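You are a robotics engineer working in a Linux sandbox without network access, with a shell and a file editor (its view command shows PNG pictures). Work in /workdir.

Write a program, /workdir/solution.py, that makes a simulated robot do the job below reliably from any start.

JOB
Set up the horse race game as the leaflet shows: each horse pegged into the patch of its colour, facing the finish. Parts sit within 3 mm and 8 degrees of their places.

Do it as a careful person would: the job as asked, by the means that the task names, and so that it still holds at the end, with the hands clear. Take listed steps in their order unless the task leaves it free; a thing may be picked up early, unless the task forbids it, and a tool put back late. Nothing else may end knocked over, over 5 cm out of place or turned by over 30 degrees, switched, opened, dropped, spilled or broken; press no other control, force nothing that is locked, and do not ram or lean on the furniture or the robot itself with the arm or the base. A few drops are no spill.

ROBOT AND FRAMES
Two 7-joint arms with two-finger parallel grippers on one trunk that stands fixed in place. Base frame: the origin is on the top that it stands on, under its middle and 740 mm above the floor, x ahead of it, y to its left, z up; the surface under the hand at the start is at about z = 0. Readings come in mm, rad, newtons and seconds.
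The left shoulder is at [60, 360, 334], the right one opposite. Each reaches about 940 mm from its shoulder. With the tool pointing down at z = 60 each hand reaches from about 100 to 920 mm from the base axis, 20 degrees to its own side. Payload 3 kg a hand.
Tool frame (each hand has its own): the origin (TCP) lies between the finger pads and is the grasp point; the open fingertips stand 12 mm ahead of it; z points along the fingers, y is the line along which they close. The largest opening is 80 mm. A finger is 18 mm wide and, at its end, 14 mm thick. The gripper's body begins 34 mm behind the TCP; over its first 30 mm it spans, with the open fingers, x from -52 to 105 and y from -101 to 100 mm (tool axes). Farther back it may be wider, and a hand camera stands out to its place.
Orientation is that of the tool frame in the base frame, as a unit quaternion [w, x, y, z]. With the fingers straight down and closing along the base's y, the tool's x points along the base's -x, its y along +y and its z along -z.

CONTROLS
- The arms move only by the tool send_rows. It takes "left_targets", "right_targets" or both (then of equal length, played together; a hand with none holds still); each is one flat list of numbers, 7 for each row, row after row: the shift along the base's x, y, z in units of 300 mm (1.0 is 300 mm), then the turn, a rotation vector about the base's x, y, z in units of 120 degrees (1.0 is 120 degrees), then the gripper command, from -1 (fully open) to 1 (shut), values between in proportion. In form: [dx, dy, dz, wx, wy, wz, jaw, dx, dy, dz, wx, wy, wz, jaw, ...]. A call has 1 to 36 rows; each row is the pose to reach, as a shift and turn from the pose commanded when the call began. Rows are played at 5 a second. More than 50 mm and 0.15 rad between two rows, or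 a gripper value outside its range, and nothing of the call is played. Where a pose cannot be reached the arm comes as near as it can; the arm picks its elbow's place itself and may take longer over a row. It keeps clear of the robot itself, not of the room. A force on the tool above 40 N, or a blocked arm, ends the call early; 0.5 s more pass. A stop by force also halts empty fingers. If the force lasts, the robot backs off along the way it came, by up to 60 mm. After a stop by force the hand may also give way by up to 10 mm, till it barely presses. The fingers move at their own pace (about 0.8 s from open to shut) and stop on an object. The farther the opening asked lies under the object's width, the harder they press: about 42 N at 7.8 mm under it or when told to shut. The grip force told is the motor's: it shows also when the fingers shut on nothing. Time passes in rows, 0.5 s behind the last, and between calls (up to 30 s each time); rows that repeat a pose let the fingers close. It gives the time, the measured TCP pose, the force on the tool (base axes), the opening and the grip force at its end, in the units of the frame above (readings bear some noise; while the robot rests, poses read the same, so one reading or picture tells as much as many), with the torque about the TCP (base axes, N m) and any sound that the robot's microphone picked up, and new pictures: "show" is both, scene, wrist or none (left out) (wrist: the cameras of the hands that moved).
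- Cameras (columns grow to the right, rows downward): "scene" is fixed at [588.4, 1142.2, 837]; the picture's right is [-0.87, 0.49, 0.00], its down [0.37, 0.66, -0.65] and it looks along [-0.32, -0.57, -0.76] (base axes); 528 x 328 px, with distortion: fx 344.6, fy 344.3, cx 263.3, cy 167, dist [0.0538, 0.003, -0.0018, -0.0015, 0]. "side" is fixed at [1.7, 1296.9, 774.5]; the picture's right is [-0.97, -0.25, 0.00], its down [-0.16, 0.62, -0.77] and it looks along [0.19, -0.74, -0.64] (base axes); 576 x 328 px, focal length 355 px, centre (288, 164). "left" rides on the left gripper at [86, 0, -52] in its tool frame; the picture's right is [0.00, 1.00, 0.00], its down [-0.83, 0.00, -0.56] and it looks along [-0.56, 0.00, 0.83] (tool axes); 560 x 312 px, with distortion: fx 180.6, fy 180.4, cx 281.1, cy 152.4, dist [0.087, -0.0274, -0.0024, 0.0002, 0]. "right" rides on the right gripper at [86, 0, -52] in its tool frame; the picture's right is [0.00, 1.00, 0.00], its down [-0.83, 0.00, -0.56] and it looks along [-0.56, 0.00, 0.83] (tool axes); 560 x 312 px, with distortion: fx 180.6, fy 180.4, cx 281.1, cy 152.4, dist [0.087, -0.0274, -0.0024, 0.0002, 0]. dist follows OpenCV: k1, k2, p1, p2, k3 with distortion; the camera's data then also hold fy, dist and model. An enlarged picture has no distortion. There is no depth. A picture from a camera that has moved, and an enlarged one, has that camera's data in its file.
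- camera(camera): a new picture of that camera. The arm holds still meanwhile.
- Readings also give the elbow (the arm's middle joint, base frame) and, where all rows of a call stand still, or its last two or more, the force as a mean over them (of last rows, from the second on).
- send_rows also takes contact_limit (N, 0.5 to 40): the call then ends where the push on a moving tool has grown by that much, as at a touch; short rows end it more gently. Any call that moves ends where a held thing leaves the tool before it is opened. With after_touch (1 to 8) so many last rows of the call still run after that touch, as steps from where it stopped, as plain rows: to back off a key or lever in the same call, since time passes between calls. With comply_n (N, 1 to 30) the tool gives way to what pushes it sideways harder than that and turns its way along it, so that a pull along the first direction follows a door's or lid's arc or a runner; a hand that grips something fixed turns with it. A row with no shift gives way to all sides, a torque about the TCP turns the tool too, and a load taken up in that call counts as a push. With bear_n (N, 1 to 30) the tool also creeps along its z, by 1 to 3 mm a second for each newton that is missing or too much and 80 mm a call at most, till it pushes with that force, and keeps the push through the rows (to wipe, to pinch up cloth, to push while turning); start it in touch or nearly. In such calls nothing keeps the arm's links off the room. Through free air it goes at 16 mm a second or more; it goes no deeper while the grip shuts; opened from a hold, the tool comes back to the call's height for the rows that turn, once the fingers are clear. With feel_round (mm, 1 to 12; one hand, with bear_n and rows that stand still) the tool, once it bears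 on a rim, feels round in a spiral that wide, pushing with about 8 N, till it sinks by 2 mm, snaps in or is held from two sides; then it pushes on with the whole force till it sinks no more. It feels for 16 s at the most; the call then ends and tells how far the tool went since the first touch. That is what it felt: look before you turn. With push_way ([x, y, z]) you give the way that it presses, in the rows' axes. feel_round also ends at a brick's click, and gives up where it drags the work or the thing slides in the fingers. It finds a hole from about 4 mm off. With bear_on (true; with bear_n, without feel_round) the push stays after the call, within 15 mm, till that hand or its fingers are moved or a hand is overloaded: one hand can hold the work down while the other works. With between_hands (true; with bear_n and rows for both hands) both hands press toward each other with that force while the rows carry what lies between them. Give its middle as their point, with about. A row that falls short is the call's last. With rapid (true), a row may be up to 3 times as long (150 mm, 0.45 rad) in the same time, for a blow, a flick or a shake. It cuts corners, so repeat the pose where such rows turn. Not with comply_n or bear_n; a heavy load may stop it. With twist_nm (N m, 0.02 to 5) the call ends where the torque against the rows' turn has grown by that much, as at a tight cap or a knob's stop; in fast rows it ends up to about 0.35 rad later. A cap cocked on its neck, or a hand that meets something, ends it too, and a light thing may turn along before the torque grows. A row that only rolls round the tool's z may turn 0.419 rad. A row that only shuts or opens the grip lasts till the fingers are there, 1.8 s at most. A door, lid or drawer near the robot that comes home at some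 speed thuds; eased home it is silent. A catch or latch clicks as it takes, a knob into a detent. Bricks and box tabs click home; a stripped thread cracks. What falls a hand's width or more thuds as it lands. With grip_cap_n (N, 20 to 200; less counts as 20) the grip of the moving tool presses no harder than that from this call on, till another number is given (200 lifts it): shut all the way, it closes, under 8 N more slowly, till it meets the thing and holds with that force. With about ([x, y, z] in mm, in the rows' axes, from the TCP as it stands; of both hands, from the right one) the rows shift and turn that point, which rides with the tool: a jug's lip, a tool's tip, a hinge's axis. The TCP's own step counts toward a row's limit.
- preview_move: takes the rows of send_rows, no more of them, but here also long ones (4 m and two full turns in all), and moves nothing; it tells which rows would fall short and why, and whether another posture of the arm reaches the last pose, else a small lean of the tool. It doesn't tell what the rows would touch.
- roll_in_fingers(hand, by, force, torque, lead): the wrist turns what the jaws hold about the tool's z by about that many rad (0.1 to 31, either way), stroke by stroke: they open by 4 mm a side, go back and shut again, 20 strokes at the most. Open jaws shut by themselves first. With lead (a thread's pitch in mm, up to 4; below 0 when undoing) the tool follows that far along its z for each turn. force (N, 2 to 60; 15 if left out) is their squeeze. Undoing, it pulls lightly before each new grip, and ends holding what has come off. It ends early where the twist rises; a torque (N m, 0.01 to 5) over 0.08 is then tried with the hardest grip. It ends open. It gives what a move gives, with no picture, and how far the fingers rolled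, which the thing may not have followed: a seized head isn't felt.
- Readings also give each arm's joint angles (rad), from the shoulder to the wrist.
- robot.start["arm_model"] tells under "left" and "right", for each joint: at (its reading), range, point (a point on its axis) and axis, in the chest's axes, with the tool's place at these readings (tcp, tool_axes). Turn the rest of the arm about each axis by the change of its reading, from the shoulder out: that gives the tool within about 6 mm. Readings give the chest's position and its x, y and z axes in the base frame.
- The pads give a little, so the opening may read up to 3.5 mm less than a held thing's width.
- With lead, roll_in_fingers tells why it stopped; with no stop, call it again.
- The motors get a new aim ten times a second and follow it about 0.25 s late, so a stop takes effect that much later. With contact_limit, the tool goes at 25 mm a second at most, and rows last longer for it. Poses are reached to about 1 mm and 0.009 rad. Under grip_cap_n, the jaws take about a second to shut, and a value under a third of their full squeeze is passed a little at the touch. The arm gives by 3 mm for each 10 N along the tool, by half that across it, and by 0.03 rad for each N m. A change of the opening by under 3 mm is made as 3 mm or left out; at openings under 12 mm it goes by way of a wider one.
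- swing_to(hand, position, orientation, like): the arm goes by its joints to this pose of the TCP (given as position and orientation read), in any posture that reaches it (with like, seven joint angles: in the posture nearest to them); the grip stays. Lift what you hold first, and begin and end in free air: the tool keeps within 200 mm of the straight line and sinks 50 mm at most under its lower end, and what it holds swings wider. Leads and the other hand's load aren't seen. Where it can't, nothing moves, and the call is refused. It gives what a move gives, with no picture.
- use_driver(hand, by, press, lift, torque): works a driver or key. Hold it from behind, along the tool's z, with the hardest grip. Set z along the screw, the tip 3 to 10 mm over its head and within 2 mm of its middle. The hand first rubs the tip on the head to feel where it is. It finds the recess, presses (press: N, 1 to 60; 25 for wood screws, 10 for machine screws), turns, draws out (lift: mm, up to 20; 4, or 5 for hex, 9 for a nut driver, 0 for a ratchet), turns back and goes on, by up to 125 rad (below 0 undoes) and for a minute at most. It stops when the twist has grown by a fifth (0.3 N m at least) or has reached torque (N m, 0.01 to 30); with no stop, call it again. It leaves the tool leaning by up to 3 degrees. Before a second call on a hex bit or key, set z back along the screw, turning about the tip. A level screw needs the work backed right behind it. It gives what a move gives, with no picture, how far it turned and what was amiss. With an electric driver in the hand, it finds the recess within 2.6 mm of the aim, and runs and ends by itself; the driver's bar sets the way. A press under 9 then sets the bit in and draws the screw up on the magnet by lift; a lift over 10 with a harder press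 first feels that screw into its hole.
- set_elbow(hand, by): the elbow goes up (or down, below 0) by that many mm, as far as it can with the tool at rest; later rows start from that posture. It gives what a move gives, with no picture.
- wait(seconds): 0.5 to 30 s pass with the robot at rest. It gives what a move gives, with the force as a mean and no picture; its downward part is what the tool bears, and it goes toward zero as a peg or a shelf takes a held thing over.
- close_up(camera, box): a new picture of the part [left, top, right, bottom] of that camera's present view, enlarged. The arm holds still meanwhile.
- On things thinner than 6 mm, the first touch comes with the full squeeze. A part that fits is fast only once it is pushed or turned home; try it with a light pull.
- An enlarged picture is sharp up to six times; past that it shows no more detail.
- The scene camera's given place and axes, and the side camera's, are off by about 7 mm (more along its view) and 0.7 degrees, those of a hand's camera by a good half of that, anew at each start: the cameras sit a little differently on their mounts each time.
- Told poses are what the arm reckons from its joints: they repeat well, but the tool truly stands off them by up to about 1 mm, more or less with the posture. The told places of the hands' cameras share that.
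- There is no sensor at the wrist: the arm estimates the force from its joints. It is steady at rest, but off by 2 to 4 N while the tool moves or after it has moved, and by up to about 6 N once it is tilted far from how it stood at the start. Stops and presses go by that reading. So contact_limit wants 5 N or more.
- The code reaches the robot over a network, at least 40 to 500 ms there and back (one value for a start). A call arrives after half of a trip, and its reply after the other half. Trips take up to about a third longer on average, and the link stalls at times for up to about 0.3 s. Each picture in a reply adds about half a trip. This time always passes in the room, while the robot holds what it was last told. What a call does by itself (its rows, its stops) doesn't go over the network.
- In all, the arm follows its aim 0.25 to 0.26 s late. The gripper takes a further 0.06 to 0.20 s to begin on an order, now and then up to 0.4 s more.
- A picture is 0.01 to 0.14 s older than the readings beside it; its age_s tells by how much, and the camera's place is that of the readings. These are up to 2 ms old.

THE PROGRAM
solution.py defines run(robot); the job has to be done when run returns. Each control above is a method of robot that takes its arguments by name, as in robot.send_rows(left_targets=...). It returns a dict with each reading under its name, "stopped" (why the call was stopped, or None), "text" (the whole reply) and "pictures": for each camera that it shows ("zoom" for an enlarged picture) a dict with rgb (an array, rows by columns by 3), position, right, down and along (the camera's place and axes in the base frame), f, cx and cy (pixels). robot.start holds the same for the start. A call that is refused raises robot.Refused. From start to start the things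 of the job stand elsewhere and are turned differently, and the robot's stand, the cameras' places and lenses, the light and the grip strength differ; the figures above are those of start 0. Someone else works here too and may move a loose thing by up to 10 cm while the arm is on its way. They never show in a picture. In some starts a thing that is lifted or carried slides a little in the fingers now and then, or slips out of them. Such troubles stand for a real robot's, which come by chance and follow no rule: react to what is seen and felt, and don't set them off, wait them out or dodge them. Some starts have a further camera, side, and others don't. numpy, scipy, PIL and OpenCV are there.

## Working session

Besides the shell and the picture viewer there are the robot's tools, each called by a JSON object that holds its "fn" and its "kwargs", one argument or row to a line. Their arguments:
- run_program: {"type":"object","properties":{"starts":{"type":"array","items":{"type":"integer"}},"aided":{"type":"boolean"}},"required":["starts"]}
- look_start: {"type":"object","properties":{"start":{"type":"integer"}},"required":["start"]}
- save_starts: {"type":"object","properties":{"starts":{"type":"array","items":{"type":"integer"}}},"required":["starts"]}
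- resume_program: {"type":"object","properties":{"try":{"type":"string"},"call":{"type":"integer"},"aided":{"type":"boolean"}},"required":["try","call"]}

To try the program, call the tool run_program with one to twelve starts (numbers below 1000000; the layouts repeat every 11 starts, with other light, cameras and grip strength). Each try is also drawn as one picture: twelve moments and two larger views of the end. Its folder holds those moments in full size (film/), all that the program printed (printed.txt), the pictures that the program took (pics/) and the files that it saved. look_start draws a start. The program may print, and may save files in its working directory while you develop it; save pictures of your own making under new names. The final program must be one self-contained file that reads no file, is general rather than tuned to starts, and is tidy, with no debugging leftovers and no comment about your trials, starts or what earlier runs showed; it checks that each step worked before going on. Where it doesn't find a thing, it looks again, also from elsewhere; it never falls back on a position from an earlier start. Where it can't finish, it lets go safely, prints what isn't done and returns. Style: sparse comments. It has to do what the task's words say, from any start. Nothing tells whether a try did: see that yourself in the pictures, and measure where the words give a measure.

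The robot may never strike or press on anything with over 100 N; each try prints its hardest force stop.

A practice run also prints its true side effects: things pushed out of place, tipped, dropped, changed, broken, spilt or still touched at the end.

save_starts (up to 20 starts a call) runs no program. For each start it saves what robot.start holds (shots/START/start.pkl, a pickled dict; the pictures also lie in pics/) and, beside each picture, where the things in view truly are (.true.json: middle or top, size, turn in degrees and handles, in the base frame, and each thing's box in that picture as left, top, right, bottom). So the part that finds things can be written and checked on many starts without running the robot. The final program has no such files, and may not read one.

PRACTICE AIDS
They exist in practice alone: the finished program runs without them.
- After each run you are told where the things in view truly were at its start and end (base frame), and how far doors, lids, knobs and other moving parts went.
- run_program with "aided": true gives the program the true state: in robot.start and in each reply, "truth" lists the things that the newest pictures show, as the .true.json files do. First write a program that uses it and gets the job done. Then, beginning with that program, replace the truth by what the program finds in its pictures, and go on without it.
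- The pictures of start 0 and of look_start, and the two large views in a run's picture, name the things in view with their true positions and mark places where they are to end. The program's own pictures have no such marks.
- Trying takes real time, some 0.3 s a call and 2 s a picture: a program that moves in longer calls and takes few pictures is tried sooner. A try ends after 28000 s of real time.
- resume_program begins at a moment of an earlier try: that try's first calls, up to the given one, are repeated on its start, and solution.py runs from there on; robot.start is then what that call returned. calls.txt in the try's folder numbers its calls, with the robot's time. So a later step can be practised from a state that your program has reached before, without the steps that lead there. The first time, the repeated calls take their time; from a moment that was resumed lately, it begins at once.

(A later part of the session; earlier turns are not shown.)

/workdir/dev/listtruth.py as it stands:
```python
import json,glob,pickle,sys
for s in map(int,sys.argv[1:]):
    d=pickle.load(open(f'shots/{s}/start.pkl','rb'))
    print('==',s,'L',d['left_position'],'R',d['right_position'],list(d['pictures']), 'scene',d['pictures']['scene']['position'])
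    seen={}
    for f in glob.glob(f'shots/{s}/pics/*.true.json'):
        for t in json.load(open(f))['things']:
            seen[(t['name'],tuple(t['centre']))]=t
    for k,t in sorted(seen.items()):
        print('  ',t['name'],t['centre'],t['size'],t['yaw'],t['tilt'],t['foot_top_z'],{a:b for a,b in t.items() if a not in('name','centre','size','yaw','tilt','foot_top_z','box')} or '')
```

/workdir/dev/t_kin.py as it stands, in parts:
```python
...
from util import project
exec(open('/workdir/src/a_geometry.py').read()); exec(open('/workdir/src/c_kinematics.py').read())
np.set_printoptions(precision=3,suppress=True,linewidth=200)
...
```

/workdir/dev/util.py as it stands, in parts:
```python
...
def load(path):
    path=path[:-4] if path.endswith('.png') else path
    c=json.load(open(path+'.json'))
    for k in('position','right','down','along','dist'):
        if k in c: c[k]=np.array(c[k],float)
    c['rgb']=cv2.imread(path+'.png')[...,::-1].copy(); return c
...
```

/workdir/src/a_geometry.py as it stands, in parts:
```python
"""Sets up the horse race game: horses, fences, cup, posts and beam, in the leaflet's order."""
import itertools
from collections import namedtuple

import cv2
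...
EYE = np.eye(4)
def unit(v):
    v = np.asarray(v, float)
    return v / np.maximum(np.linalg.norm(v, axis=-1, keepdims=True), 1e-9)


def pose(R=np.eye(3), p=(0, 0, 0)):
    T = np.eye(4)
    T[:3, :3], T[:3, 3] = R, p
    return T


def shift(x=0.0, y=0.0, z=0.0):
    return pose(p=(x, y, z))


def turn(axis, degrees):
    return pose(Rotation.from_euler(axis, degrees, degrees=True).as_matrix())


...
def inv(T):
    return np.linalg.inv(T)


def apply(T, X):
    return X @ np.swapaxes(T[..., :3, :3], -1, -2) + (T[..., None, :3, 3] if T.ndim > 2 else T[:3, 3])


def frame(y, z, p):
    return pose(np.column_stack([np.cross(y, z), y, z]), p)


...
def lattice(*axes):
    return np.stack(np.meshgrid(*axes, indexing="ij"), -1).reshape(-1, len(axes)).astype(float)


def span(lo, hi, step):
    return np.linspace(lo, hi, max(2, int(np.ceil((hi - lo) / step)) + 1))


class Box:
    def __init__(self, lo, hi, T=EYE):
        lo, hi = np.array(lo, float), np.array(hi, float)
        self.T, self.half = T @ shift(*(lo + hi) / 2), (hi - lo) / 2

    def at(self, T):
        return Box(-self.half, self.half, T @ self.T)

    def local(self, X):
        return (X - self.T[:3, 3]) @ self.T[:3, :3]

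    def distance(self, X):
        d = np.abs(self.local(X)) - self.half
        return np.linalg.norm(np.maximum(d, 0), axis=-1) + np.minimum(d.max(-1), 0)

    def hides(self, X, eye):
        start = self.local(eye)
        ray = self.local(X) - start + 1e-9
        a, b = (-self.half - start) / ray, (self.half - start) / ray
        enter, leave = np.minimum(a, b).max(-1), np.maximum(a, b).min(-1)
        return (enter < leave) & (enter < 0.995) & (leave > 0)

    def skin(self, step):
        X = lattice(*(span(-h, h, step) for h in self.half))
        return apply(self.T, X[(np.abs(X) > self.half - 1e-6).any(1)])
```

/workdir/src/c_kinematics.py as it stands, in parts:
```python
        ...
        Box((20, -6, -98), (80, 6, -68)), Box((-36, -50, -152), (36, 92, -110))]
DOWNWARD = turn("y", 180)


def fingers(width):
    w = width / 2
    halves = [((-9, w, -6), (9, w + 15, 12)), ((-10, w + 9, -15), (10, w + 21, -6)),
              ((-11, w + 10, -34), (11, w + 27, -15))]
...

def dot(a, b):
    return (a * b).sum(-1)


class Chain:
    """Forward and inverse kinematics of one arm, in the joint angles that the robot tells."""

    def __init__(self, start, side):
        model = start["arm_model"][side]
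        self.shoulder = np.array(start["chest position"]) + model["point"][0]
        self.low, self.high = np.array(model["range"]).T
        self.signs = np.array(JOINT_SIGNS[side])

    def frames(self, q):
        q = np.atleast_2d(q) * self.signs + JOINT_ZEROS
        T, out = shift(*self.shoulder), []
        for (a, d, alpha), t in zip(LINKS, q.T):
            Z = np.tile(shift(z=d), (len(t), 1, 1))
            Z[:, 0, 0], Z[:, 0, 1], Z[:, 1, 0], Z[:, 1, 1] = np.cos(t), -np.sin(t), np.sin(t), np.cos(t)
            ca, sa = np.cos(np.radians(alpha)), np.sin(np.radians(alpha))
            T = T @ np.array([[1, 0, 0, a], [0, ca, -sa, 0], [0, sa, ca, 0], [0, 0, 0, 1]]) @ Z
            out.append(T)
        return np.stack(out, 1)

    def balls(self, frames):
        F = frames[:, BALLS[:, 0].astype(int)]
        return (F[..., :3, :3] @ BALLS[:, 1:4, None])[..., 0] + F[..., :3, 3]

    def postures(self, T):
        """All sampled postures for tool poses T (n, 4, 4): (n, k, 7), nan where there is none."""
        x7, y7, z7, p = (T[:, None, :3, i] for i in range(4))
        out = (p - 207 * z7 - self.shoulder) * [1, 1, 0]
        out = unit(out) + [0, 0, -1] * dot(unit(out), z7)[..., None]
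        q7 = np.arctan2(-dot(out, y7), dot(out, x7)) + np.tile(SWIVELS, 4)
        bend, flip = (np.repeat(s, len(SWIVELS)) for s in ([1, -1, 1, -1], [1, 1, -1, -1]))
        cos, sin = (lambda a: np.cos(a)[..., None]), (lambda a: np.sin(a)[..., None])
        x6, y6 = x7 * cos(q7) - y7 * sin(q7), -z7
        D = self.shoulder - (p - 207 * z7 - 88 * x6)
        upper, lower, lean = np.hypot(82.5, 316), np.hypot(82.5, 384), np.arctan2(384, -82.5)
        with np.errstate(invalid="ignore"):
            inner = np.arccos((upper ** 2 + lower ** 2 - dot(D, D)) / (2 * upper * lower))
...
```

View /workdir/dev/g.png

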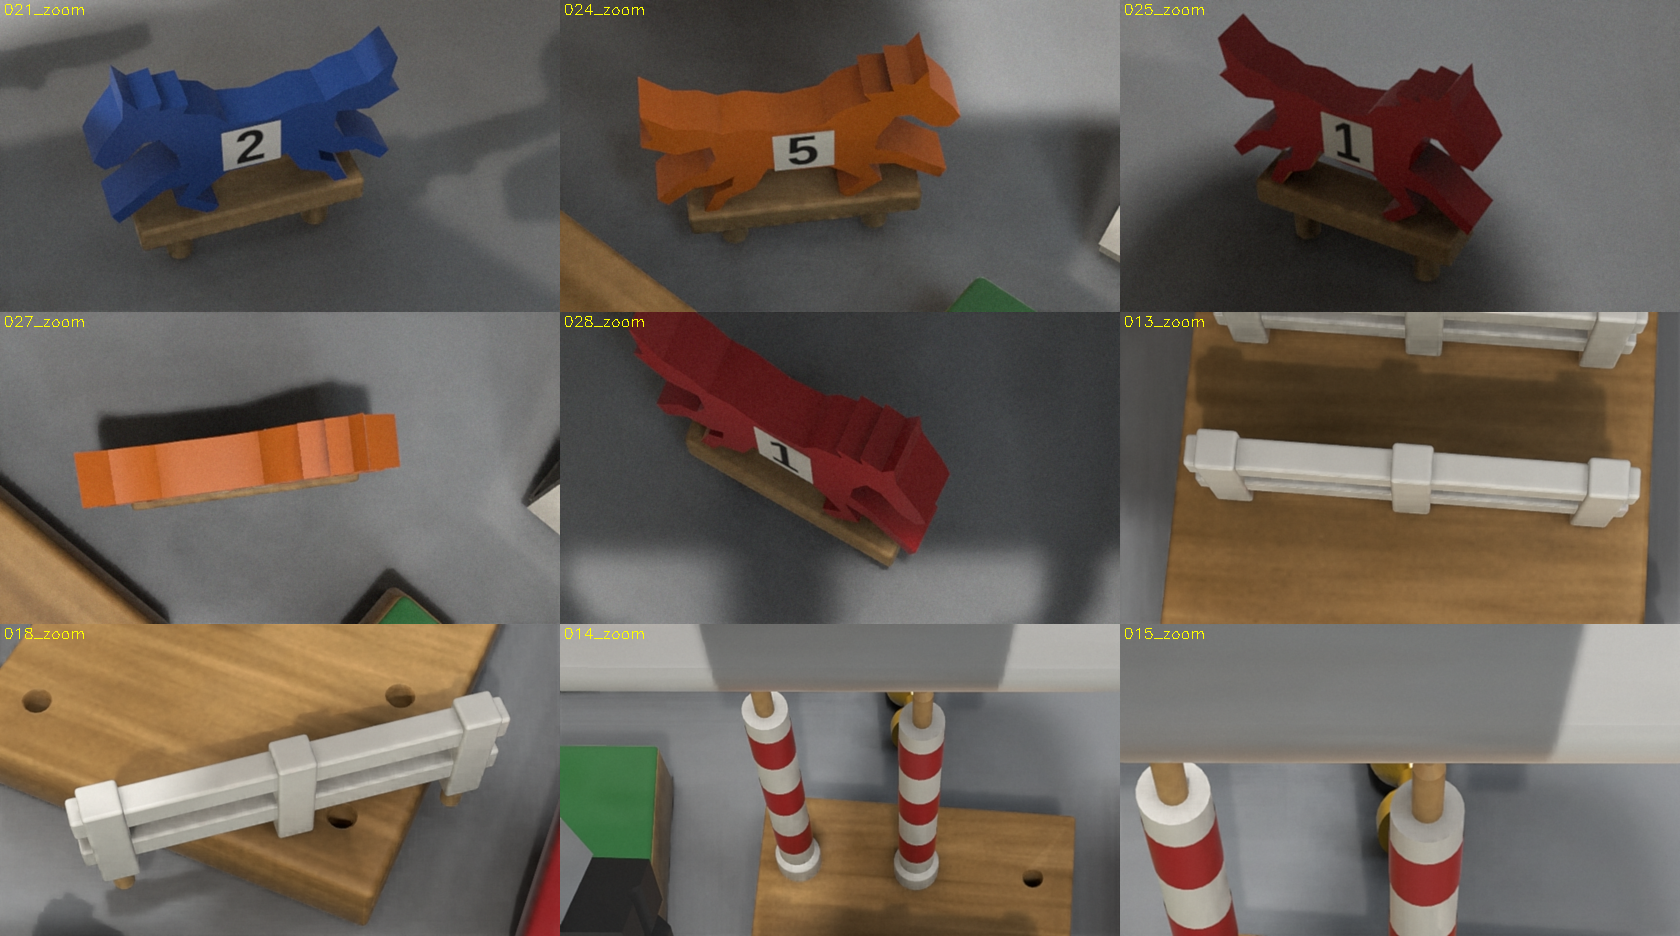

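View /workdir/dev/g1.png

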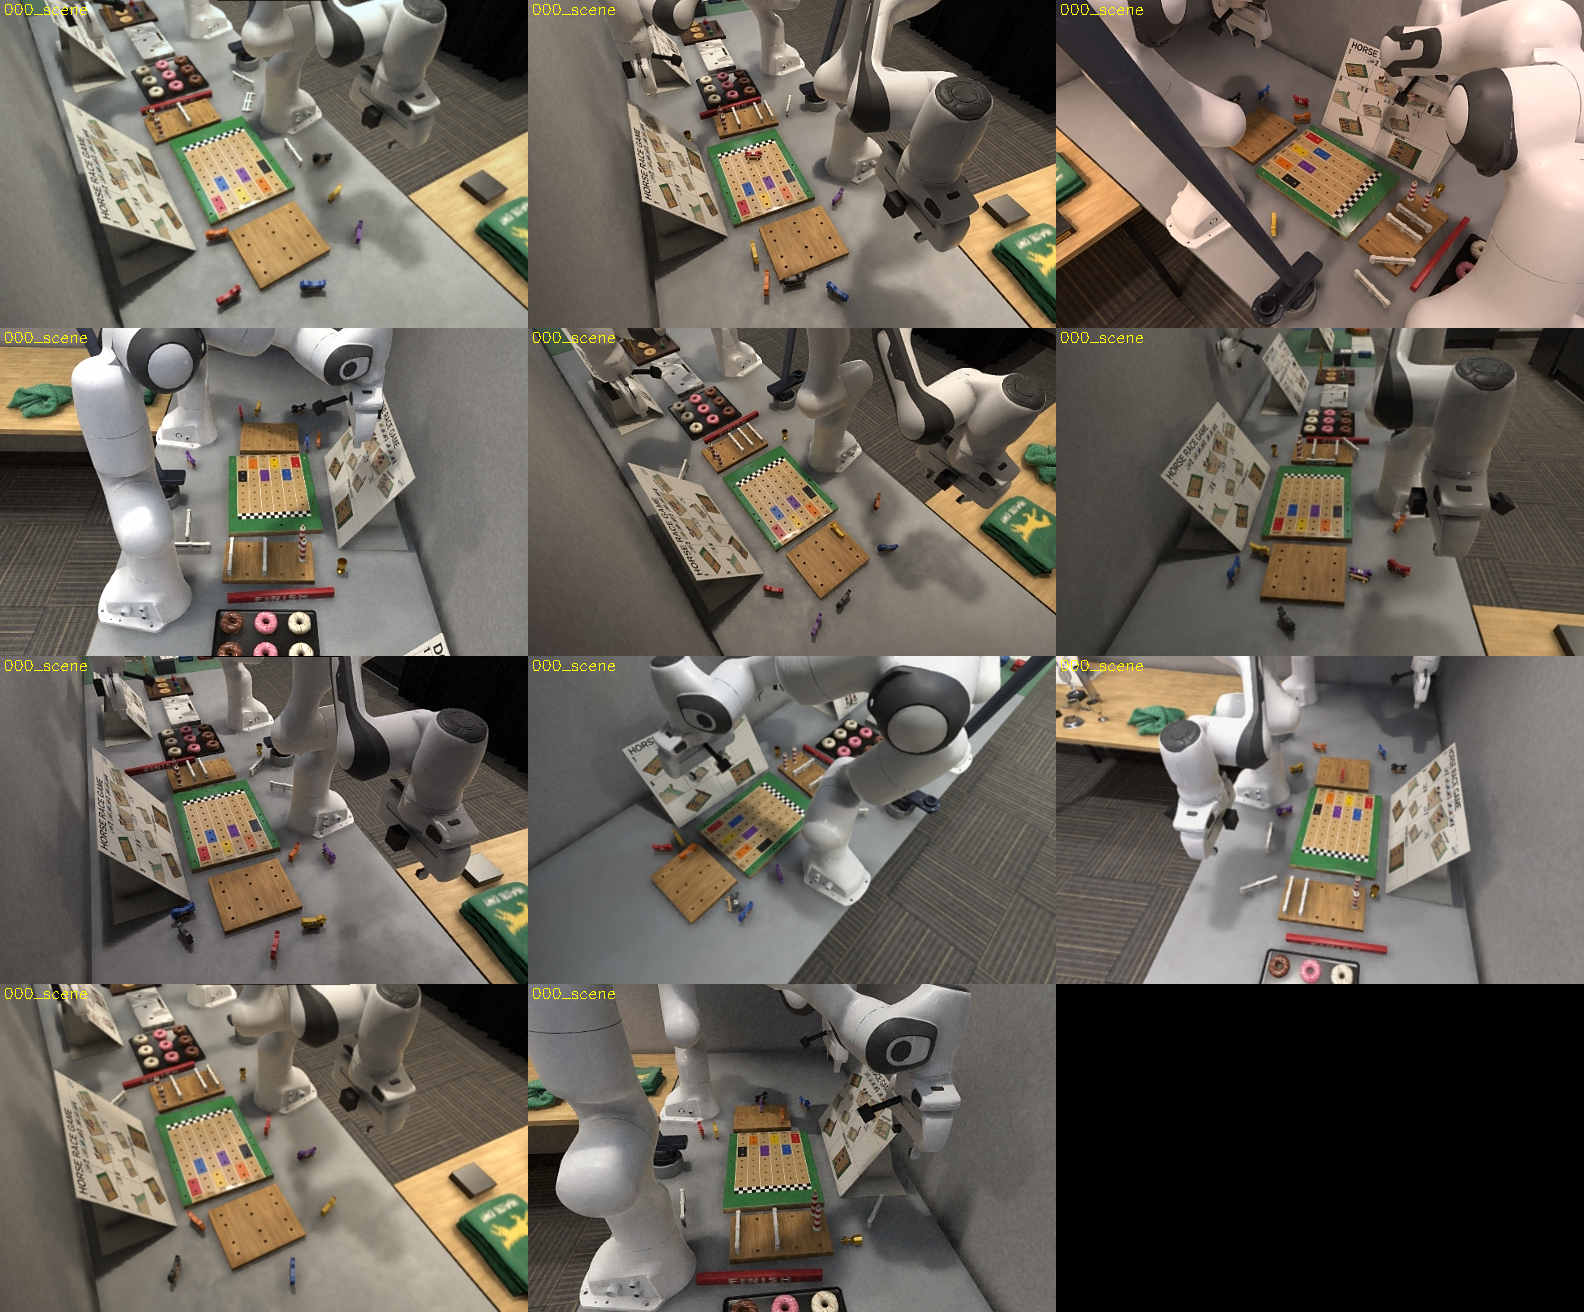

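```bash
cd /workdir; cat > dev/t1.py <<'E'
import pickle,numpy as np
exec(open('src/a_geometry.py').read())
np.set_printoptions(precision=4,suppress=True,linewidth=200)
for s in range(11):
    d=pickle.load(open(f'shots/{s}/start.pkl','rb'))
    if s==0: print(list(d), {k:(v if k!='rgb' else v.shape) for k,v in d['pictures']['left'].items()}); print(d['arm_model']['left']['range'], d['arm_model']['right']['range'])
    for side in('left','right'):
        c=d['pictures'][side]; T=pose(Rotation.from_quat(np.roll(d[side+'_orientation'],-1)).as_matrix(),d[side+'_position'])
        C=inv(T)@pose(np.column_stack([c['right'],c['down'],c['along']]),c['position'])
        print(s,side,C[:3,3],C[:3,2],c['f'],c['rgb'].shape,d['chest position'],d['arm_model'][side]['point'][0])
E
python3 dev/t1.py; python3 dev/listtruth.py 3 4 6 9 10 | cut -c1-100; cat runs/009_start10/calls.txt | head -30 | cut -c1-200; ls runs/009_start10
```

```text
['stopped', 'text', 't', 'left_position', 'left_orientation', 'left_force', 'left_ft_torque', 'left_grip_width', 'left_finger_force', 'left_joint angles', 'left_elbow', 'right_position', 'right_orientation', 'right_force', 'right_ft_torque', 'right_grip_width', 'right_finger_force', 'right_joint angles', 'right_elbow', 'chest position', 'chest axes', 'pictures', 'arm_model'] {'position': array([-18.1, 780.9, 342.3]), 'right': array([-0.0043,  1.    ,  0.0004]), 'down': array([0.8268, 0.0032, 0.5624]), 'along': array([ 0.5624,  0.0028, -0.8268]), 'f': 180.6, 'cx': 281.1, 'cy': 152.4, 'fy': 180.4, 'dist': array([ 0.087 , -0.0274, -0.0024,  0.0002,  0.    ]), 'model': 'radial', 'age_s': 0.065, 'rgb': (312, 560, 3)}
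[[-2.86234, 2.86234], [-1.72788, 1.72788], [-2.86234, 2.86234], [0.10472, 3.03687], [-2.86234, 2.86234], [-0.57596, 3.12414], [-3.64774, 2.07694]] [[-2.86234, 2.86234], [-1.72788, 1.72788], [-2.86234, 2.86234], [0.10472, 3.03687], [-2.86234, 2.86234], [-0.57596, 3.12414], [-3.64774, 2.07694]]
0 left [ 86.1981   1.0772 -52.3981] [-0.5624  0.      0.8268] 180.6 (312, 560, 3) [-0.1, 0.0, 334.0] [60.0, 360.0, 0.0]
0 right [ 86.601   -0.4268 -52.2   ] [-0.5615 -0.0001  0.8275] 180.6 (312, 560, 3) [-0.1, 0.0, 334.0] [60.0, -360.0, 0.0]
1 left [ 85.6      0.0712 -52.1   ] [-0.5619 -0.0019  0.8271] 180.6 (312, 560, 3) [-0.0, -0.1, 334.2] [60.0, 360.0, 0.0]
1 right [ 86.8   0.1 -51.8] [-0.5621 -0.0011  0.8271] 180.6 (312, 560, 3) [-0.0, -0.1, 334.2] [60.0, -360.0, 0.0]
2 left [ 85.5004  -0.129  -52.1   ] [-0.5621 -0.0007  0.827 ] 180.6 (312, 560, 3) [-0.1, 0.1, 334.0] [60.0, 360.0, 0.0]
2 right [ 86.4998   0.173  -52.3   ] [-0.562   0.0003  0.8271] 180.6 (312, 560, 3) [-0.1, 0.1, 334.0] [60.0, -360.0, 0.0]
3 left [ 85.3   0.1 -51.8] [-0.5616 -0.0004  0.8273] 180.6 (312, 560, 3) [0.1, -0.0, 334.1] [60.0, 360.0, 0.0]
3 right [ 86.8   0.1 -52. ] [-0.5616 -0.0005  0.8274] 180.6 (312, 560, 3) [0.1, -0.0, 334.1] [60.0, -360.0, 0.0]
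4 left [ 86.9  -1.3 -52.3] [-0.5629 -0.0002  0.8266] 180.6 (312, 560, 3) [0.0, -0.0, 334.0] [60.0, 360.0, 0.0]
4 right [ 86.2996   0.2726 -52.3   ] [-0.5627 -0.0007  0.8267] 180.6 (312, 560, 3) [0.0, -0.0, 334.0] [60.0, -360.0, 0.0]
5 left [ 86.4042   0.6    -52.0273] [-0.5635 -0.0004  0.8262] 180.6 (312, 560, 3) [-0.1, -0.1, 334.0] [60.0, 360.0, 0.0]
5 right [ 86.6  -0.1 -52.2] [-0.5627 -0.0005  0.8266] 180.6 (312, 560, 3) [-0.1, -0.1, 334.0] [60.0, -360.0, 0.0]
6 left [ 87.7  -0.1 -52.1] [-0.5621  0.0007  0.827 ] 180.6 (312, 560, 3) [-0.0, -0.0, 334.1] [60.0, 360.0, 0.0]
6 right [ 85.9  -0.2 -52.3] [-0.5624  0.0011  0.8268] 180.6 (312, 560, 3) [-0.0, -0.0, 334.1] [60.0, -360.0, 0.0]
7 left [ 86.3  -1.1 -52.1] [-0.5625  0.0006  0.8269] 180.6 (312, 560, 3) [0.2, -0.1, 334.0] [60.0, 360.0, 0.0]
7 right [ 86.5      0.3958 -52.1009] [-0.5615  0.001   0.8274] 180.6 (312, 560, 3) [0.2, -0.1, 334.0] [60.0, -360.0, 0.0]
8 left [ 86.2   1.3 -52.2] [-0.5612 -0.0018  0.8277] 180.6 (312, 560, 3) [-0.2, -0.1, 334.1] [60.0, 360.0, 0.0]
8 right [ 86.5  -0.3 -52.2] [-0.5612 -0.0016  0.8277] 180.6 (312, 560, 3) [-0.2, -0.1, 334.1] [60.0, -360.0, 0.0]
9 left [ 85.7  -0.2 -52. ] [-0.5617  0.0023  0.8273] 180.6 (312, 560, 3) [-0.1, -0.3, 334.0] [60.0, 360.0, 0.0]
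9 right [ 86.5954   0.1    -52.3733] [-0.5613  0.0018  0.8275] 180.6 (312, 560, 3) [-0.1, -0.3, 334.0] [60.0, -360.0, 0.0]
10 left [ 87.1956  -0.4    -52.2745] [-0.5608 -0.0006  0.8279] 180.6 (312, 560, 3) [0.1, -0.1, 334.0] [60.0, 360.0, 0.0]
10 right [ 86.3   0.2 -52.1] [-0.5613 -0.0007  0.8276] 180.6 (312, 560, 3) [0.1, -0.1, 334.0] [60.0, -360.0, 0.0]
== 3 L [455.0, 312.3, 321.8] R [534.3, -89.6, 327.0] ['scene', 'right', 'left', 'side'] scene [ 320.
   black horse [438.0, 504.0, 25.0] [62.0, 13.0, 50.0] -158.0 0 [0.0, 50.0] 
   blue horse [457.0, 277.0, 25.0] [62.0, 13.0, 50.0] 90.0 0 [0.0, 50.0] 
   finish beam [357.0, -355.0, 13.0] [16.0, 268.0, 26.0] -85.0 0 [0.0, 26.0] 
   little gold cup [516.0, -275.0, 25.0] [26.0, 26.0, 50.0] 66.0 0 [0.0, 50.0] 
   orange horse [500.0, 296.0, 25.0] [62.0, 13.0, 50.0] -97.0 0 [0.0, 50.0] 
   purple horse [59.0, 175.0, 25.0] [62.0, 13.0, 50.0] 123.0 0 [0.0, 50.0] 
   race game leaflet [615.0, 16.0, 133.0] [420.0, 193.0, 265.0] -90.0 0 [0.0, 265.0] 
   race track board [333.0, 36.0, 11.0] [360.0, 272.0, 22.0] -86.0 0 [0.0, 22.0] 
   red horse [214.0, 465.0, 25.0] [62.0, 13.0, 50.0] -81.0 0 [0.0, 50.0] 
   striped post [415.0, -248.0, 58.0] [18.0, 18.0, 96.0] -90.0 0 [10.0, 106.0] 
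   striped post [415.0, -200.0, 58.0] [18.0, 18.0, 96.0] -90.0 0 [10.0, 106.0] 
   white fence [93.0, -128.0, 20.0] [112.0, 10.0, 40.0] 95.0 0 [0.0, 40.0] 
   white fence [111.0, -207.0, 20.0] [112.0, 10.0, 40.0] -1.0 0 [0.0, 40.0] 
   white fence [225.0, -248.0, 30.0] [112.0, 10.0, 40.0] -90.0 0 [10.0, 50.0] 
   white fence [315.0, -248.0, 30.0] [112.0, 10.0, 40.0] -90.0 0 [10.0, 50.0] 
   yellow horse [279.0, 502.0, 25.0] [62.0, 13.0, 50.0] 74.0 0 [0.0, 50.0] 
== 4 L [68.4, 779.9, 317.1] R [561.1, 16.9, 306.5] ['scene', 'right', 'left', 'side'] scene [598.2 8
   black horse [377.0, 809.0, 25.0] [62.0, 13.0, 50.0] 11.0 0 [0.0, 50.0] 
   blue horse [157.0, 776.0, 25.0] [62.0, 13.0, 50.0] -36.0 0 [0.0, 50.0] 
   finish beam [274.0, -6.0, 13.0] [16.0, 268.0, 26.0] -89.0 0 [0.0, 26.0] 
   little gold cup [129.0, 180.0, 25.0] [26.0, 26.0, 50.0] 147.0 0 [0.0, 50.0] 
   orange horse [59.0, 637.0, 25.0] [62.0, 13.0, 50.0] -143.0 0 [0.0, 50.0] 
   purple horse [484.0, 814.0, 25.0] [62.0, 13.0, 50.0] -153.0 0 [0.0, 50.0] 
   race track board [310.0, 385.0, 11.0] [360.0, 272.0, 22.0] -91.0 0 [0.0, 22.0] 
   red horse [527.0, 663.0, 25.0] [62.0, 13.0, 50.0] -47.0 0 [0.0, 50.0] 
   striped post [415.0, 102.0, 58.0] [18.0, 18.0, 96.0] -90.0 0 [10.0, 106.0] 
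   striped post [415.0, 150.0, 58.0] [18.0, 18.0, 96.0] -90.0 0 [10.0, 106.0] 
   vanilla ring donut [399.0, -86.0, 18.0] [54.0, 51.0, 26.0] -82.0 0 [5.0, 31.0] 
   white fence [225.0, 102.0, 30.0] [112.0, 10.0, 40.0] -90.0 0 [10.0, 50.0] 
   white fence [270.0, 102.0, 30.0] [112.0, 10.0, 40.0] -90.0 0 [10.0, 50.0] 
   white fence [315.0, 102.0, 30.0] [112.0, 10.0, 40.0] -90.0 0 [10.0, 50.0] 
   white fence [549.0, 97.0, 20.0] [112.0, 10.0, 40.0] 47.0 0 [0.0, 40.0] 
   yellow horse [250.0, 637.0, 35.0] [62.0, 13.0, 50.0] -90.0 0 [10.0, 60.0] 
== 6 L [68.6, 779.9, 275.0] R [536.8, 42.0, 331.3] ['scene', 'right', 'left', 'side'] scene [ 496.7 
   black horse [519.0, 642.0, 25.0] [62.0, 13.0, 50.0] 111.0 0 [0.0, 50.0] 
   blue horse [512.0, 582.0, 25.0] [62.0, 13.0, 50.0] 6.0 0 [0.0, 50.0] 
   fence block [332.0, -10.0, 10.0] [130.0, 240.0, 20.0] -88.0 0 [0.0, 20.0] 
   finish beam [466.0, -113.0, 13.0] [16.0, 268.0, 26.0] 91.0 0 [0.0, 26.0] 
   little gold cup [72.0, -72.0, 25.0] [26.0, 26.0, 50.0] -29.0 0 [0.0, 50.0] 
   orange horse [169.0, 498.0, 25.0] [62.0, 13.0, 50.0] -139.0 0 [0.0, 50.0] 
   purple horse [78.0, 539.0, 25.0] [62.0, 13.0, 50.0] 92.0 0 [0.0, 50.0] 
   race track board [325.0, 272.0, 11.0] [360.0, 272.0, 22.0] -91.0 0 [0.0, 22.0] 
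   red horse [330.0, 749.0, 25.0] [62.0, 13.0, 50.0] 58.0 0 [0.0, 50.0] 
   striped post [420.0, 42.0, 58.0] [18.0, 18.0, 96.0] -88.0 0 [10.0, 106.0] 
   striped post [422.0, -6.0, 58.0] [18.0, 18.0, 96.0] -88.0 0 [10.0, 106.0] 
   white fence [72.0, 194.0, 20.0] [112.0, 10.0, 40.0] -38.0 0 [0.0, 40.0] 
   white fence [117.0, 28.0, 20.0] [112.0, 10.0, 40.0] 41.0 0 [0.0, 40.0] 
   white fence [322.0, -10.0, 30.0] [112.0, 10.0, 40.0] -88.0 0 [10.0, 50.0] 
   white fence [367.0, -8.0, 30.0] [112.0, 10.0, 40.0] -88.0 0 [10.0, 50.0] 
   yellow horse [218.0, 723.0, 25.0] [62.0, 13.0, 50.0] 168.0 0 [0.0, 50.0] 
== 9 L [68.6, 779.9, 314.2] R [548.2, 3.7, 263.4] ['scene', 'right', 'left', 'side'] scene [ 490.2 1
   black horse [554.0, 812.0, 25.0] [62.0, 13.0, 50.0] 54.0 0 [0.0, 50.0] 
   blue horse [301.0, 939.0, 25.0] [62.0, 13.0, 50.0] -119.0 0 [0.0, 50.0] 
   finish beam [389.0, 87.0, 13.0] [16.0, 268.0, 26.0] -88.0 0 [0.0, 26.0] 
   little gold cup [119.0, 229.0, 25.0] [26.0, 26.0, 50.0] 120.0 0 [0.0, 50.0] 
   orange horse [466.0, 715.0, 25.0] [62.0, 13.0, 50.0] 111.0 0 [0.0, 50.0] 
   purple horse [93.0, 645.0, 25.0] [62.0, 13.0, 50.0] -3.0 0 [0.0, 50.0] 
   race track board [339.0, 478.0, 11.0] [360.0, 272.0, 22.0] -93.0 0 [0.0, 22.0] 
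   red horse [150.0, 493.0, 25.0] [62.0, 13.0, 50.0] 53.0 0 [0.0, 50.0] 
   striped post [415.0, 202.0, 58.0] [18.0, 18.0, 96.0] -90.0 0 [10.0, 106.0] 
   striped post [415.0, 250.0, 58.0] [18.0, 18.0, 96.0] -90.0 0 [10.0, 106.0] 
   vanilla ring donut [399.0, 14.0, 18.0] [54.0, 51.0, 26.0] -82.0 0 [5.0, 31.0] 
   white fence [225.0, 202.0, 30.0] [112.0, 10.0, 40.0] -90.0 0 [10.0, 50.0] 
   white fence [270.0, 202.0, 30.0] [112.0, 10.0, 40.0] -90.0 0 [10.0, 50.0] 
   white fence [360.0, 202.0, 30.0] [112.0, 10.0, 40.0] -90.0 0 [10.0, 50.0] 
   white fence [566.0, 179.0, 20.0] [112.0, 10.0, 40.0] -141.0 0 [0.0, 40.0] 
   yellow horse [130.0, 828.0, 25.0] [62.0, 13.0, 50.0] -157.0 0 [0.0, 50.0] 
== 10 L [534.8, 167.2, 263.7] R [588.5, -287.0, 270.6] ['scene', 'right', 'left', 'side'] scene [ 28
   black horse [302.0, 410.0, 25.0] [62.0, 13.0, 50.0] 33.0 0 [0.0, 50.0] 
   blue horse [475.0, 347.0, 25.0] [62.0, 13.0, 50.0] -62.0 0 [0.0, 50.0] 
   finish beam [273.0, -408.0, 13.0] [16.0, 268.0, 26.0] -94.0 0 [0.0, 26.0] 
   little gold cup [492.0, -331.0, 11.0] [26.0, 26.0, 50.0] 77.0 87 [-6.0, 28.0] 
   orange horse [374.0, 231.0, 35.0] [62.0, 13.0, 50.0] -90.0 0 [10.0, 60.0] 
   purple horse [299.0, 317.0, 35.0] [62.0, 13.0, 50.0] -90.0 0 [10.0, 60.0] 
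   race game leaflet [605.0, 28.0, 133.0] [420.0, 193.0, 265.0] -92.0 0 [0.0, 265.0] 
   race track board [318.0, -27.0, 11.0] [360.0, 272.0, 22.0] -90.0 0 [0.0, 22.0] 
   red horse [83.0, 177.0, 25.0] [62.0, 13.0, 50.0] 109.0 0 [0.0, 50.0] 
   striped post [415.0, -298.0, 58.0] [18.0, 18.0, 96.0] -90.0 0 [10.0, 106.0] 
   striped post [415.0, -250.0, 58.0] [18.0, 18.0, 96.0] -90.0 0 [10.0, 106.0] 
   white fence [80.0, -191.0, 20.0] [112.0, 10.0, 40.0] 100.0 0 [0.0, 40.0] 
   white fence [225.0, -298.0, 30.0] [112.0, 10.0, 40.0] -90.0 0 [10.0, 50.0] 
   white fence [315.0, -298.0, 30.0] [112.0, 10.0, 40.0] -90.0 0 [10.0, 50.0] 
   white fence [577.0, -256.0, 20.0] [112.0, 10.0, 40.0] -125.0 0 [0.0, 40.0] 
   yellow horse [135.0, 166.0, 25.0] [62.0, 13.0, 50.0] 102.0 0 [0.0, 50.0] 
1 2.1 s swing_to
2 3.9 s swing_to
3 4.3 s close_up
4 4.9 s close_up
5 5.5 s camera
6 7.7 s swing_to
7 8.1 s close_up
8 10.9 s swing_to
9 11.3 s close_up
10 13.3 s swing_to
11 13.7 s close_up
12 17.0 s swing_to
13 17.4 s close_up
14 19.9 s swing_to
15 20.3 s close_up
16 23.0 s swing_to
17 23.4 s close_up
18 27.0 s swing_to
19 30.2 s swing_to
20 30.5 s close_up
21 31.1 s close_up
22 31.7 s camera
23 34.3 s swing_to
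24 34.8 s close_up
25 37.0 s swing_to
26 37.4 s close_up
27 40.2 s swing_to
28 40.7 s close_up
29 45.4 s swing_to
30 45.8 s close_up
calls.txt
film
film.png
log.txt
pics
printed.txt
solution.py
```

```bash
cd /workdir; python3 - <<'E'
s=open('src/a_geometry.py').read()
s=s.replace('''import itertools
from collections import namedtuple
''','''import heapq
import itertools
from collections import namedtuple
''')
i=s.index('class Box:')
s=s[:i]+'''def dot(a, b):
    return (a * b).sum(-1)


class Box:
    def __init__(self, lo, hi, T=EYE):
        lo, hi = np.array(lo, float), np.array(hi, float)
        self.T, self.half = T @ shift(*(lo + hi) / 2), (hi - lo) / 2
        self.centre, self.extent = self.T[:3, 3], np.abs(self.T[:3, :3]) @ self.half

    def at(self, T):
        return Box(-self.half, self.half, T @ self.T)

    def local(self, X):
        return (X - self.centre) @ self.T[:3, :3]

    def distance(self, X):
        d = np.abs(self.local(X)) - self.half
        return np.linalg.norm(np.maximum(d, 0), axis=-1) + np.minimum(d.max(-1), 0)

    def hides(self, X, eye):
        start = self.local(eye)
        ray = self.local(X) - start + 1e-9
        a, b = (-self.half - start) / ray, (self.half - start) / ray
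        enter, leave = np.minimum(a, b).max(-1), np.maximum(a, b).min(-1)
        return (enter < leave) & (enter < 0.995) & (enter > 0)

    def skin(self, step):
        X = lattice(*(span(-h, h, step) for h in self.half))
        return apply(self.T, X[(np.abs(X) > self.half - 1e-6).any(1)])


class Ball:
    def __init__(self, centre, radius):
        self.centre, self.extent = np.array(centre, float), radius

    def distance(self, X):
        return np.linalg.norm(X - self.centre, axis=-1) - self.extent

    def hides(self, X, eye):
        ray = X - eye
        nearest = np.clip(ray @ (self.centre - eye) / dot(ray, ray), 0, 1)
        return self.distance(eye + ray * nearest[..., None]) < 0


def clearance(solids, X, cap=25.0):
    """Distance of points from the nearest solid, up to cap."""
    flat = X.reshape(-1, 3)
    gap = np.full(len(flat), float(cap))
    lo, hi = flat.min(0, initial=np.inf) - cap, flat.max(0, initial=-np.inf) + cap
    for solid in solids:
        if (solid.centre - solid.extent < hi).all() and (solid.centre + solid.extent > lo).all():
            near = (np.abs(flat - solid.centre) < solid.extent + cap).all(1)
            gap[near] = np.minimum(gap[near], solid.distance(flat[near]))
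    return gap.reshape(X.shape[:-1])


def hidden(solids, X, eye):
    out = np.zeros(X.shape[:-1], bool)
    for solid in solids:
        ray = solid.centre - eye
        radius = np.linalg.norm(solid.extent)
        near = Ball(solid.centre, radius).hides(X, eye) if ray @ ray > radius ** 2 else ~out
        if near.any():
            out[near] |= solid.hides(X[near], eye)
    return out
'''
open('src/a_geometry.py','w').write(s)
s=open('src/c_kinematics.py').read()
s=s.replace('''def dot(a, b):
    return (a * b).sum(-1)


''','')
s=s.replace('''DOWNWARD = turn("y", 180)
''','''DOWNWARD = turn("y", 180)
CAMERA = frame(unit([-0.8268, 0, -0.5624]), unit([-0.5624, 0, 0.8268]), (86, 0, -52))
TABLE = Box((-1000, -2000, -100), (1000, 2000, 0))
STAND = ([Box((-48, -48, 0), (48, 48, 85), turn("z", a) @ np.diag([.93, .93, 1, 1]) @ np.diag([1 / .93, 1 / .93, 1, 1])) for a in (0,)]
         + [])
''')
open('/tmp/x.py','w').write(s)
E
cat dev/t_kin.py | head -50; cat dev/e6.py | head -70
```

```text
import pickle,sys,time; sys.path.insert(0,'/workdir/dev')
from util import project
exec(open('/workdir/src/a_geometry.py').read()); exec(open('/workdir/src/c_kinematics.py').read())
np.set_printoptions(precision=3,suppress=True,linewidth=200)
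ims=[]
for s in (0,3,10,7):
    d=pickle.load(open(f'shots/{s}/start.pkl','rb')); c=d['pictures']['scene']; im=cv2.resize(c['rgb'],None,fx=1.5,fy=1.5)
    for side in('left','right'):
        ch=Chain(d,side); q=np.array(d[side+'_joint angles']); F=ch.frames(q); T=F[0,6]
        Q=ch.postures(T[None])[0]; ok=~np.isnan(Q[:,0]); err=np.abs(ch.frames(Q[ok])[:,6]-T).max()
        k=np.argmin(ch.strain(Q)); print(side,T[:3,3]-d[side+'_position'],ok.sum(),err,q,Q[k],k)
        B=ch.balls(F)[0]
        for b,r in zip(B,BALLS[:,4]):
            u=project(c,b)[0]*1.5; z=(b-c['position'])@c['along']
            if z>50: cv2.circle(im,(int(u[0]),int(u[1])),int(r*c['f']/z*1.5),(255,0,0),1)
        for u in project(c,apply(T,hand_points(80,False)))*1.5: cv2.circle(im,(int(u[0]),int(u[1])),1,(0,255,0),-1)
    ims.append(im)
print(len(hand_points(20)),len(hand_points(20,False)))
t=time.time(); ch.postures(np.tile(T,(500,1,1))); print(time.time()-t)
cv2.imwrite('dev/g.png',np.vstack([np.hstack(ims[:2]),np.hstack(ims[2:])])[...,::-1])
def run(robot):
    np.set_printoptions(precision=3,suppress=True,linewidth=200)
    a=Arm(robot,'right'); l=Arm(robot,'left'); ea=Eye(a); el=Eye(l)
    ks={'right':Kin(robot.start,'right'),'left':Kin(robot.start,'left')}
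    out=open('log.txt','w'); log={}
    def swing(arm,p,R):
        k=ks[arm.side]; q,e=k.ik(np.array(p,float),R,np.array(arm.r[arm.side+'_joint angles']))
        arm.take(robot.swing_to(hand=arm.side,position=[float(v) for v in p],orientation=matq(R),like=[float(v) for v in q[0]]))
    def view(P,dist,az,elev,off=12):
        R=rz(az)@ry(elev+off-55.78)@DOWN
        d=rz(az)@np.array([np.cos(np.radians(elev)),0,-np.sin(np.radians(elev))])
        return np.array(P)-d*dist-R@CAM_T,R
    def rec(tag,e,P,half):
        log[tag]=dict(pic=e.shot(P,half),left=(l.p.copy(),l.R.copy()),right=(a.p.copy(),a.R.copy()),side=e.arm.side)
    swing(a,[400,-450,300],DOWN)
    for e,arm,sg in ((el,l,1),(ea,a,-1)):
        for i,(P,dist,az,elev) in enumerate([([318,60,22],300,0,70),([318,-110,22],300,0,70),([330,60,22],200,-60*sg,55),([330,-110,22],200,-90*sg,45),([400,60,22],200,40*sg,55),([260,0,22],200,-30*sg,80),([400,-120,22],200,20,45)]):
            swing(arm,*view(P,dist,az,elev)); rec(f'cal_{arm.side}{i}',e,P,dist*0.33)
            if i==0: rec(f'cal_{arm.side}z',e,P,30); log[f'cal_{arm.side}w']=dict(pic=robot.camera(camera=arm.side)['pictures'][arm.side],side=arm.side)
        swing(arm,[400,450*sg,300],DOWN)
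    swing(l,[350,100,100],DOWN)
    for d in [[.2,0,0]]*4+[[-.5,0,0]]*3+[[0,.3,0]]*4+[[0,-1,0]]*2+[[0,0,-5]]*3+[[0,0,5]]*2+[[0,0,0]]*2:
        p0=l.p.copy(); R0=l.R.copy(); r=l.take(robot.send_rows(left_targets=[v/300 for v in d]+[0,0,0,-1]))
        print(d,l.p-p0,l.p,Rot.from_matrix(l.R@DOWN.T).as_rotvec(),r['left_force'],r['t'],file=out)
    swing(l,[400,450,300],DOWN)
    H=np.array([400,-120,260.])
    def show(tag,p,yaw,z,half,dz,turns):
        R=rz(yaw)@DOWN
        swing(a,[p[0],p[1],200],R); a.go(width=30); a.go([p[0],p[1],z],R,step=20); r=a.go(width=0,hold=1); print(tag,r['right_grip_width'],r['right_force'],file=out)
        a.go([p[0],p[1],z+15],step=5); a.go([p[0],p[1],200],step=30); rec(tag+'_own',ea,a.p-[0,0,dz],half)
        swing(a,H,DOWN)
        for i,(Rt,el_) in enumerate(turns):
            swing(a,H,Rt); c=a.p+a.R@[0,0,dz]
            swing(l,*view(c,max(200,half*3),-90,el_,off=15)); rec(f'{tag}{i}',el,c,half)
            if tag=='post': rec(f'{tag}{i}b',el,a.p+a.R@[0,0,50],20)
            if tag=='beam': rec(f'{tag}{i}b',el,a.p+a.R@[110,0,dz],20); rec(f'{tag}{i}c',el,a.p+a.R@[-110,0,dz],20)
        swing(l,[400,450,300],DOWN); swing(a,H,DOWN); swing(a,[p[0],p[1],200],R); a.go([p[0],p[1],z+14],R,step=30)
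        r=a.go([p[0],p[1],z-1],R,contact_limit=8); print(tag,'back',a.p,r['stopped'],r['right_force'],file=out); a.go(width=30,hold=1); a.go([p[0],p[1],200])
    show('post',[415,-250],0,80,55,22,[(rz(90)@DOWN,0)])
    show('beam',[273,-408],-4,18,90,5,[(DOWN,0),(rx(60)@DOWN,-5)])
    pickle.dump(log,open('e6.pkl','wb'))
```

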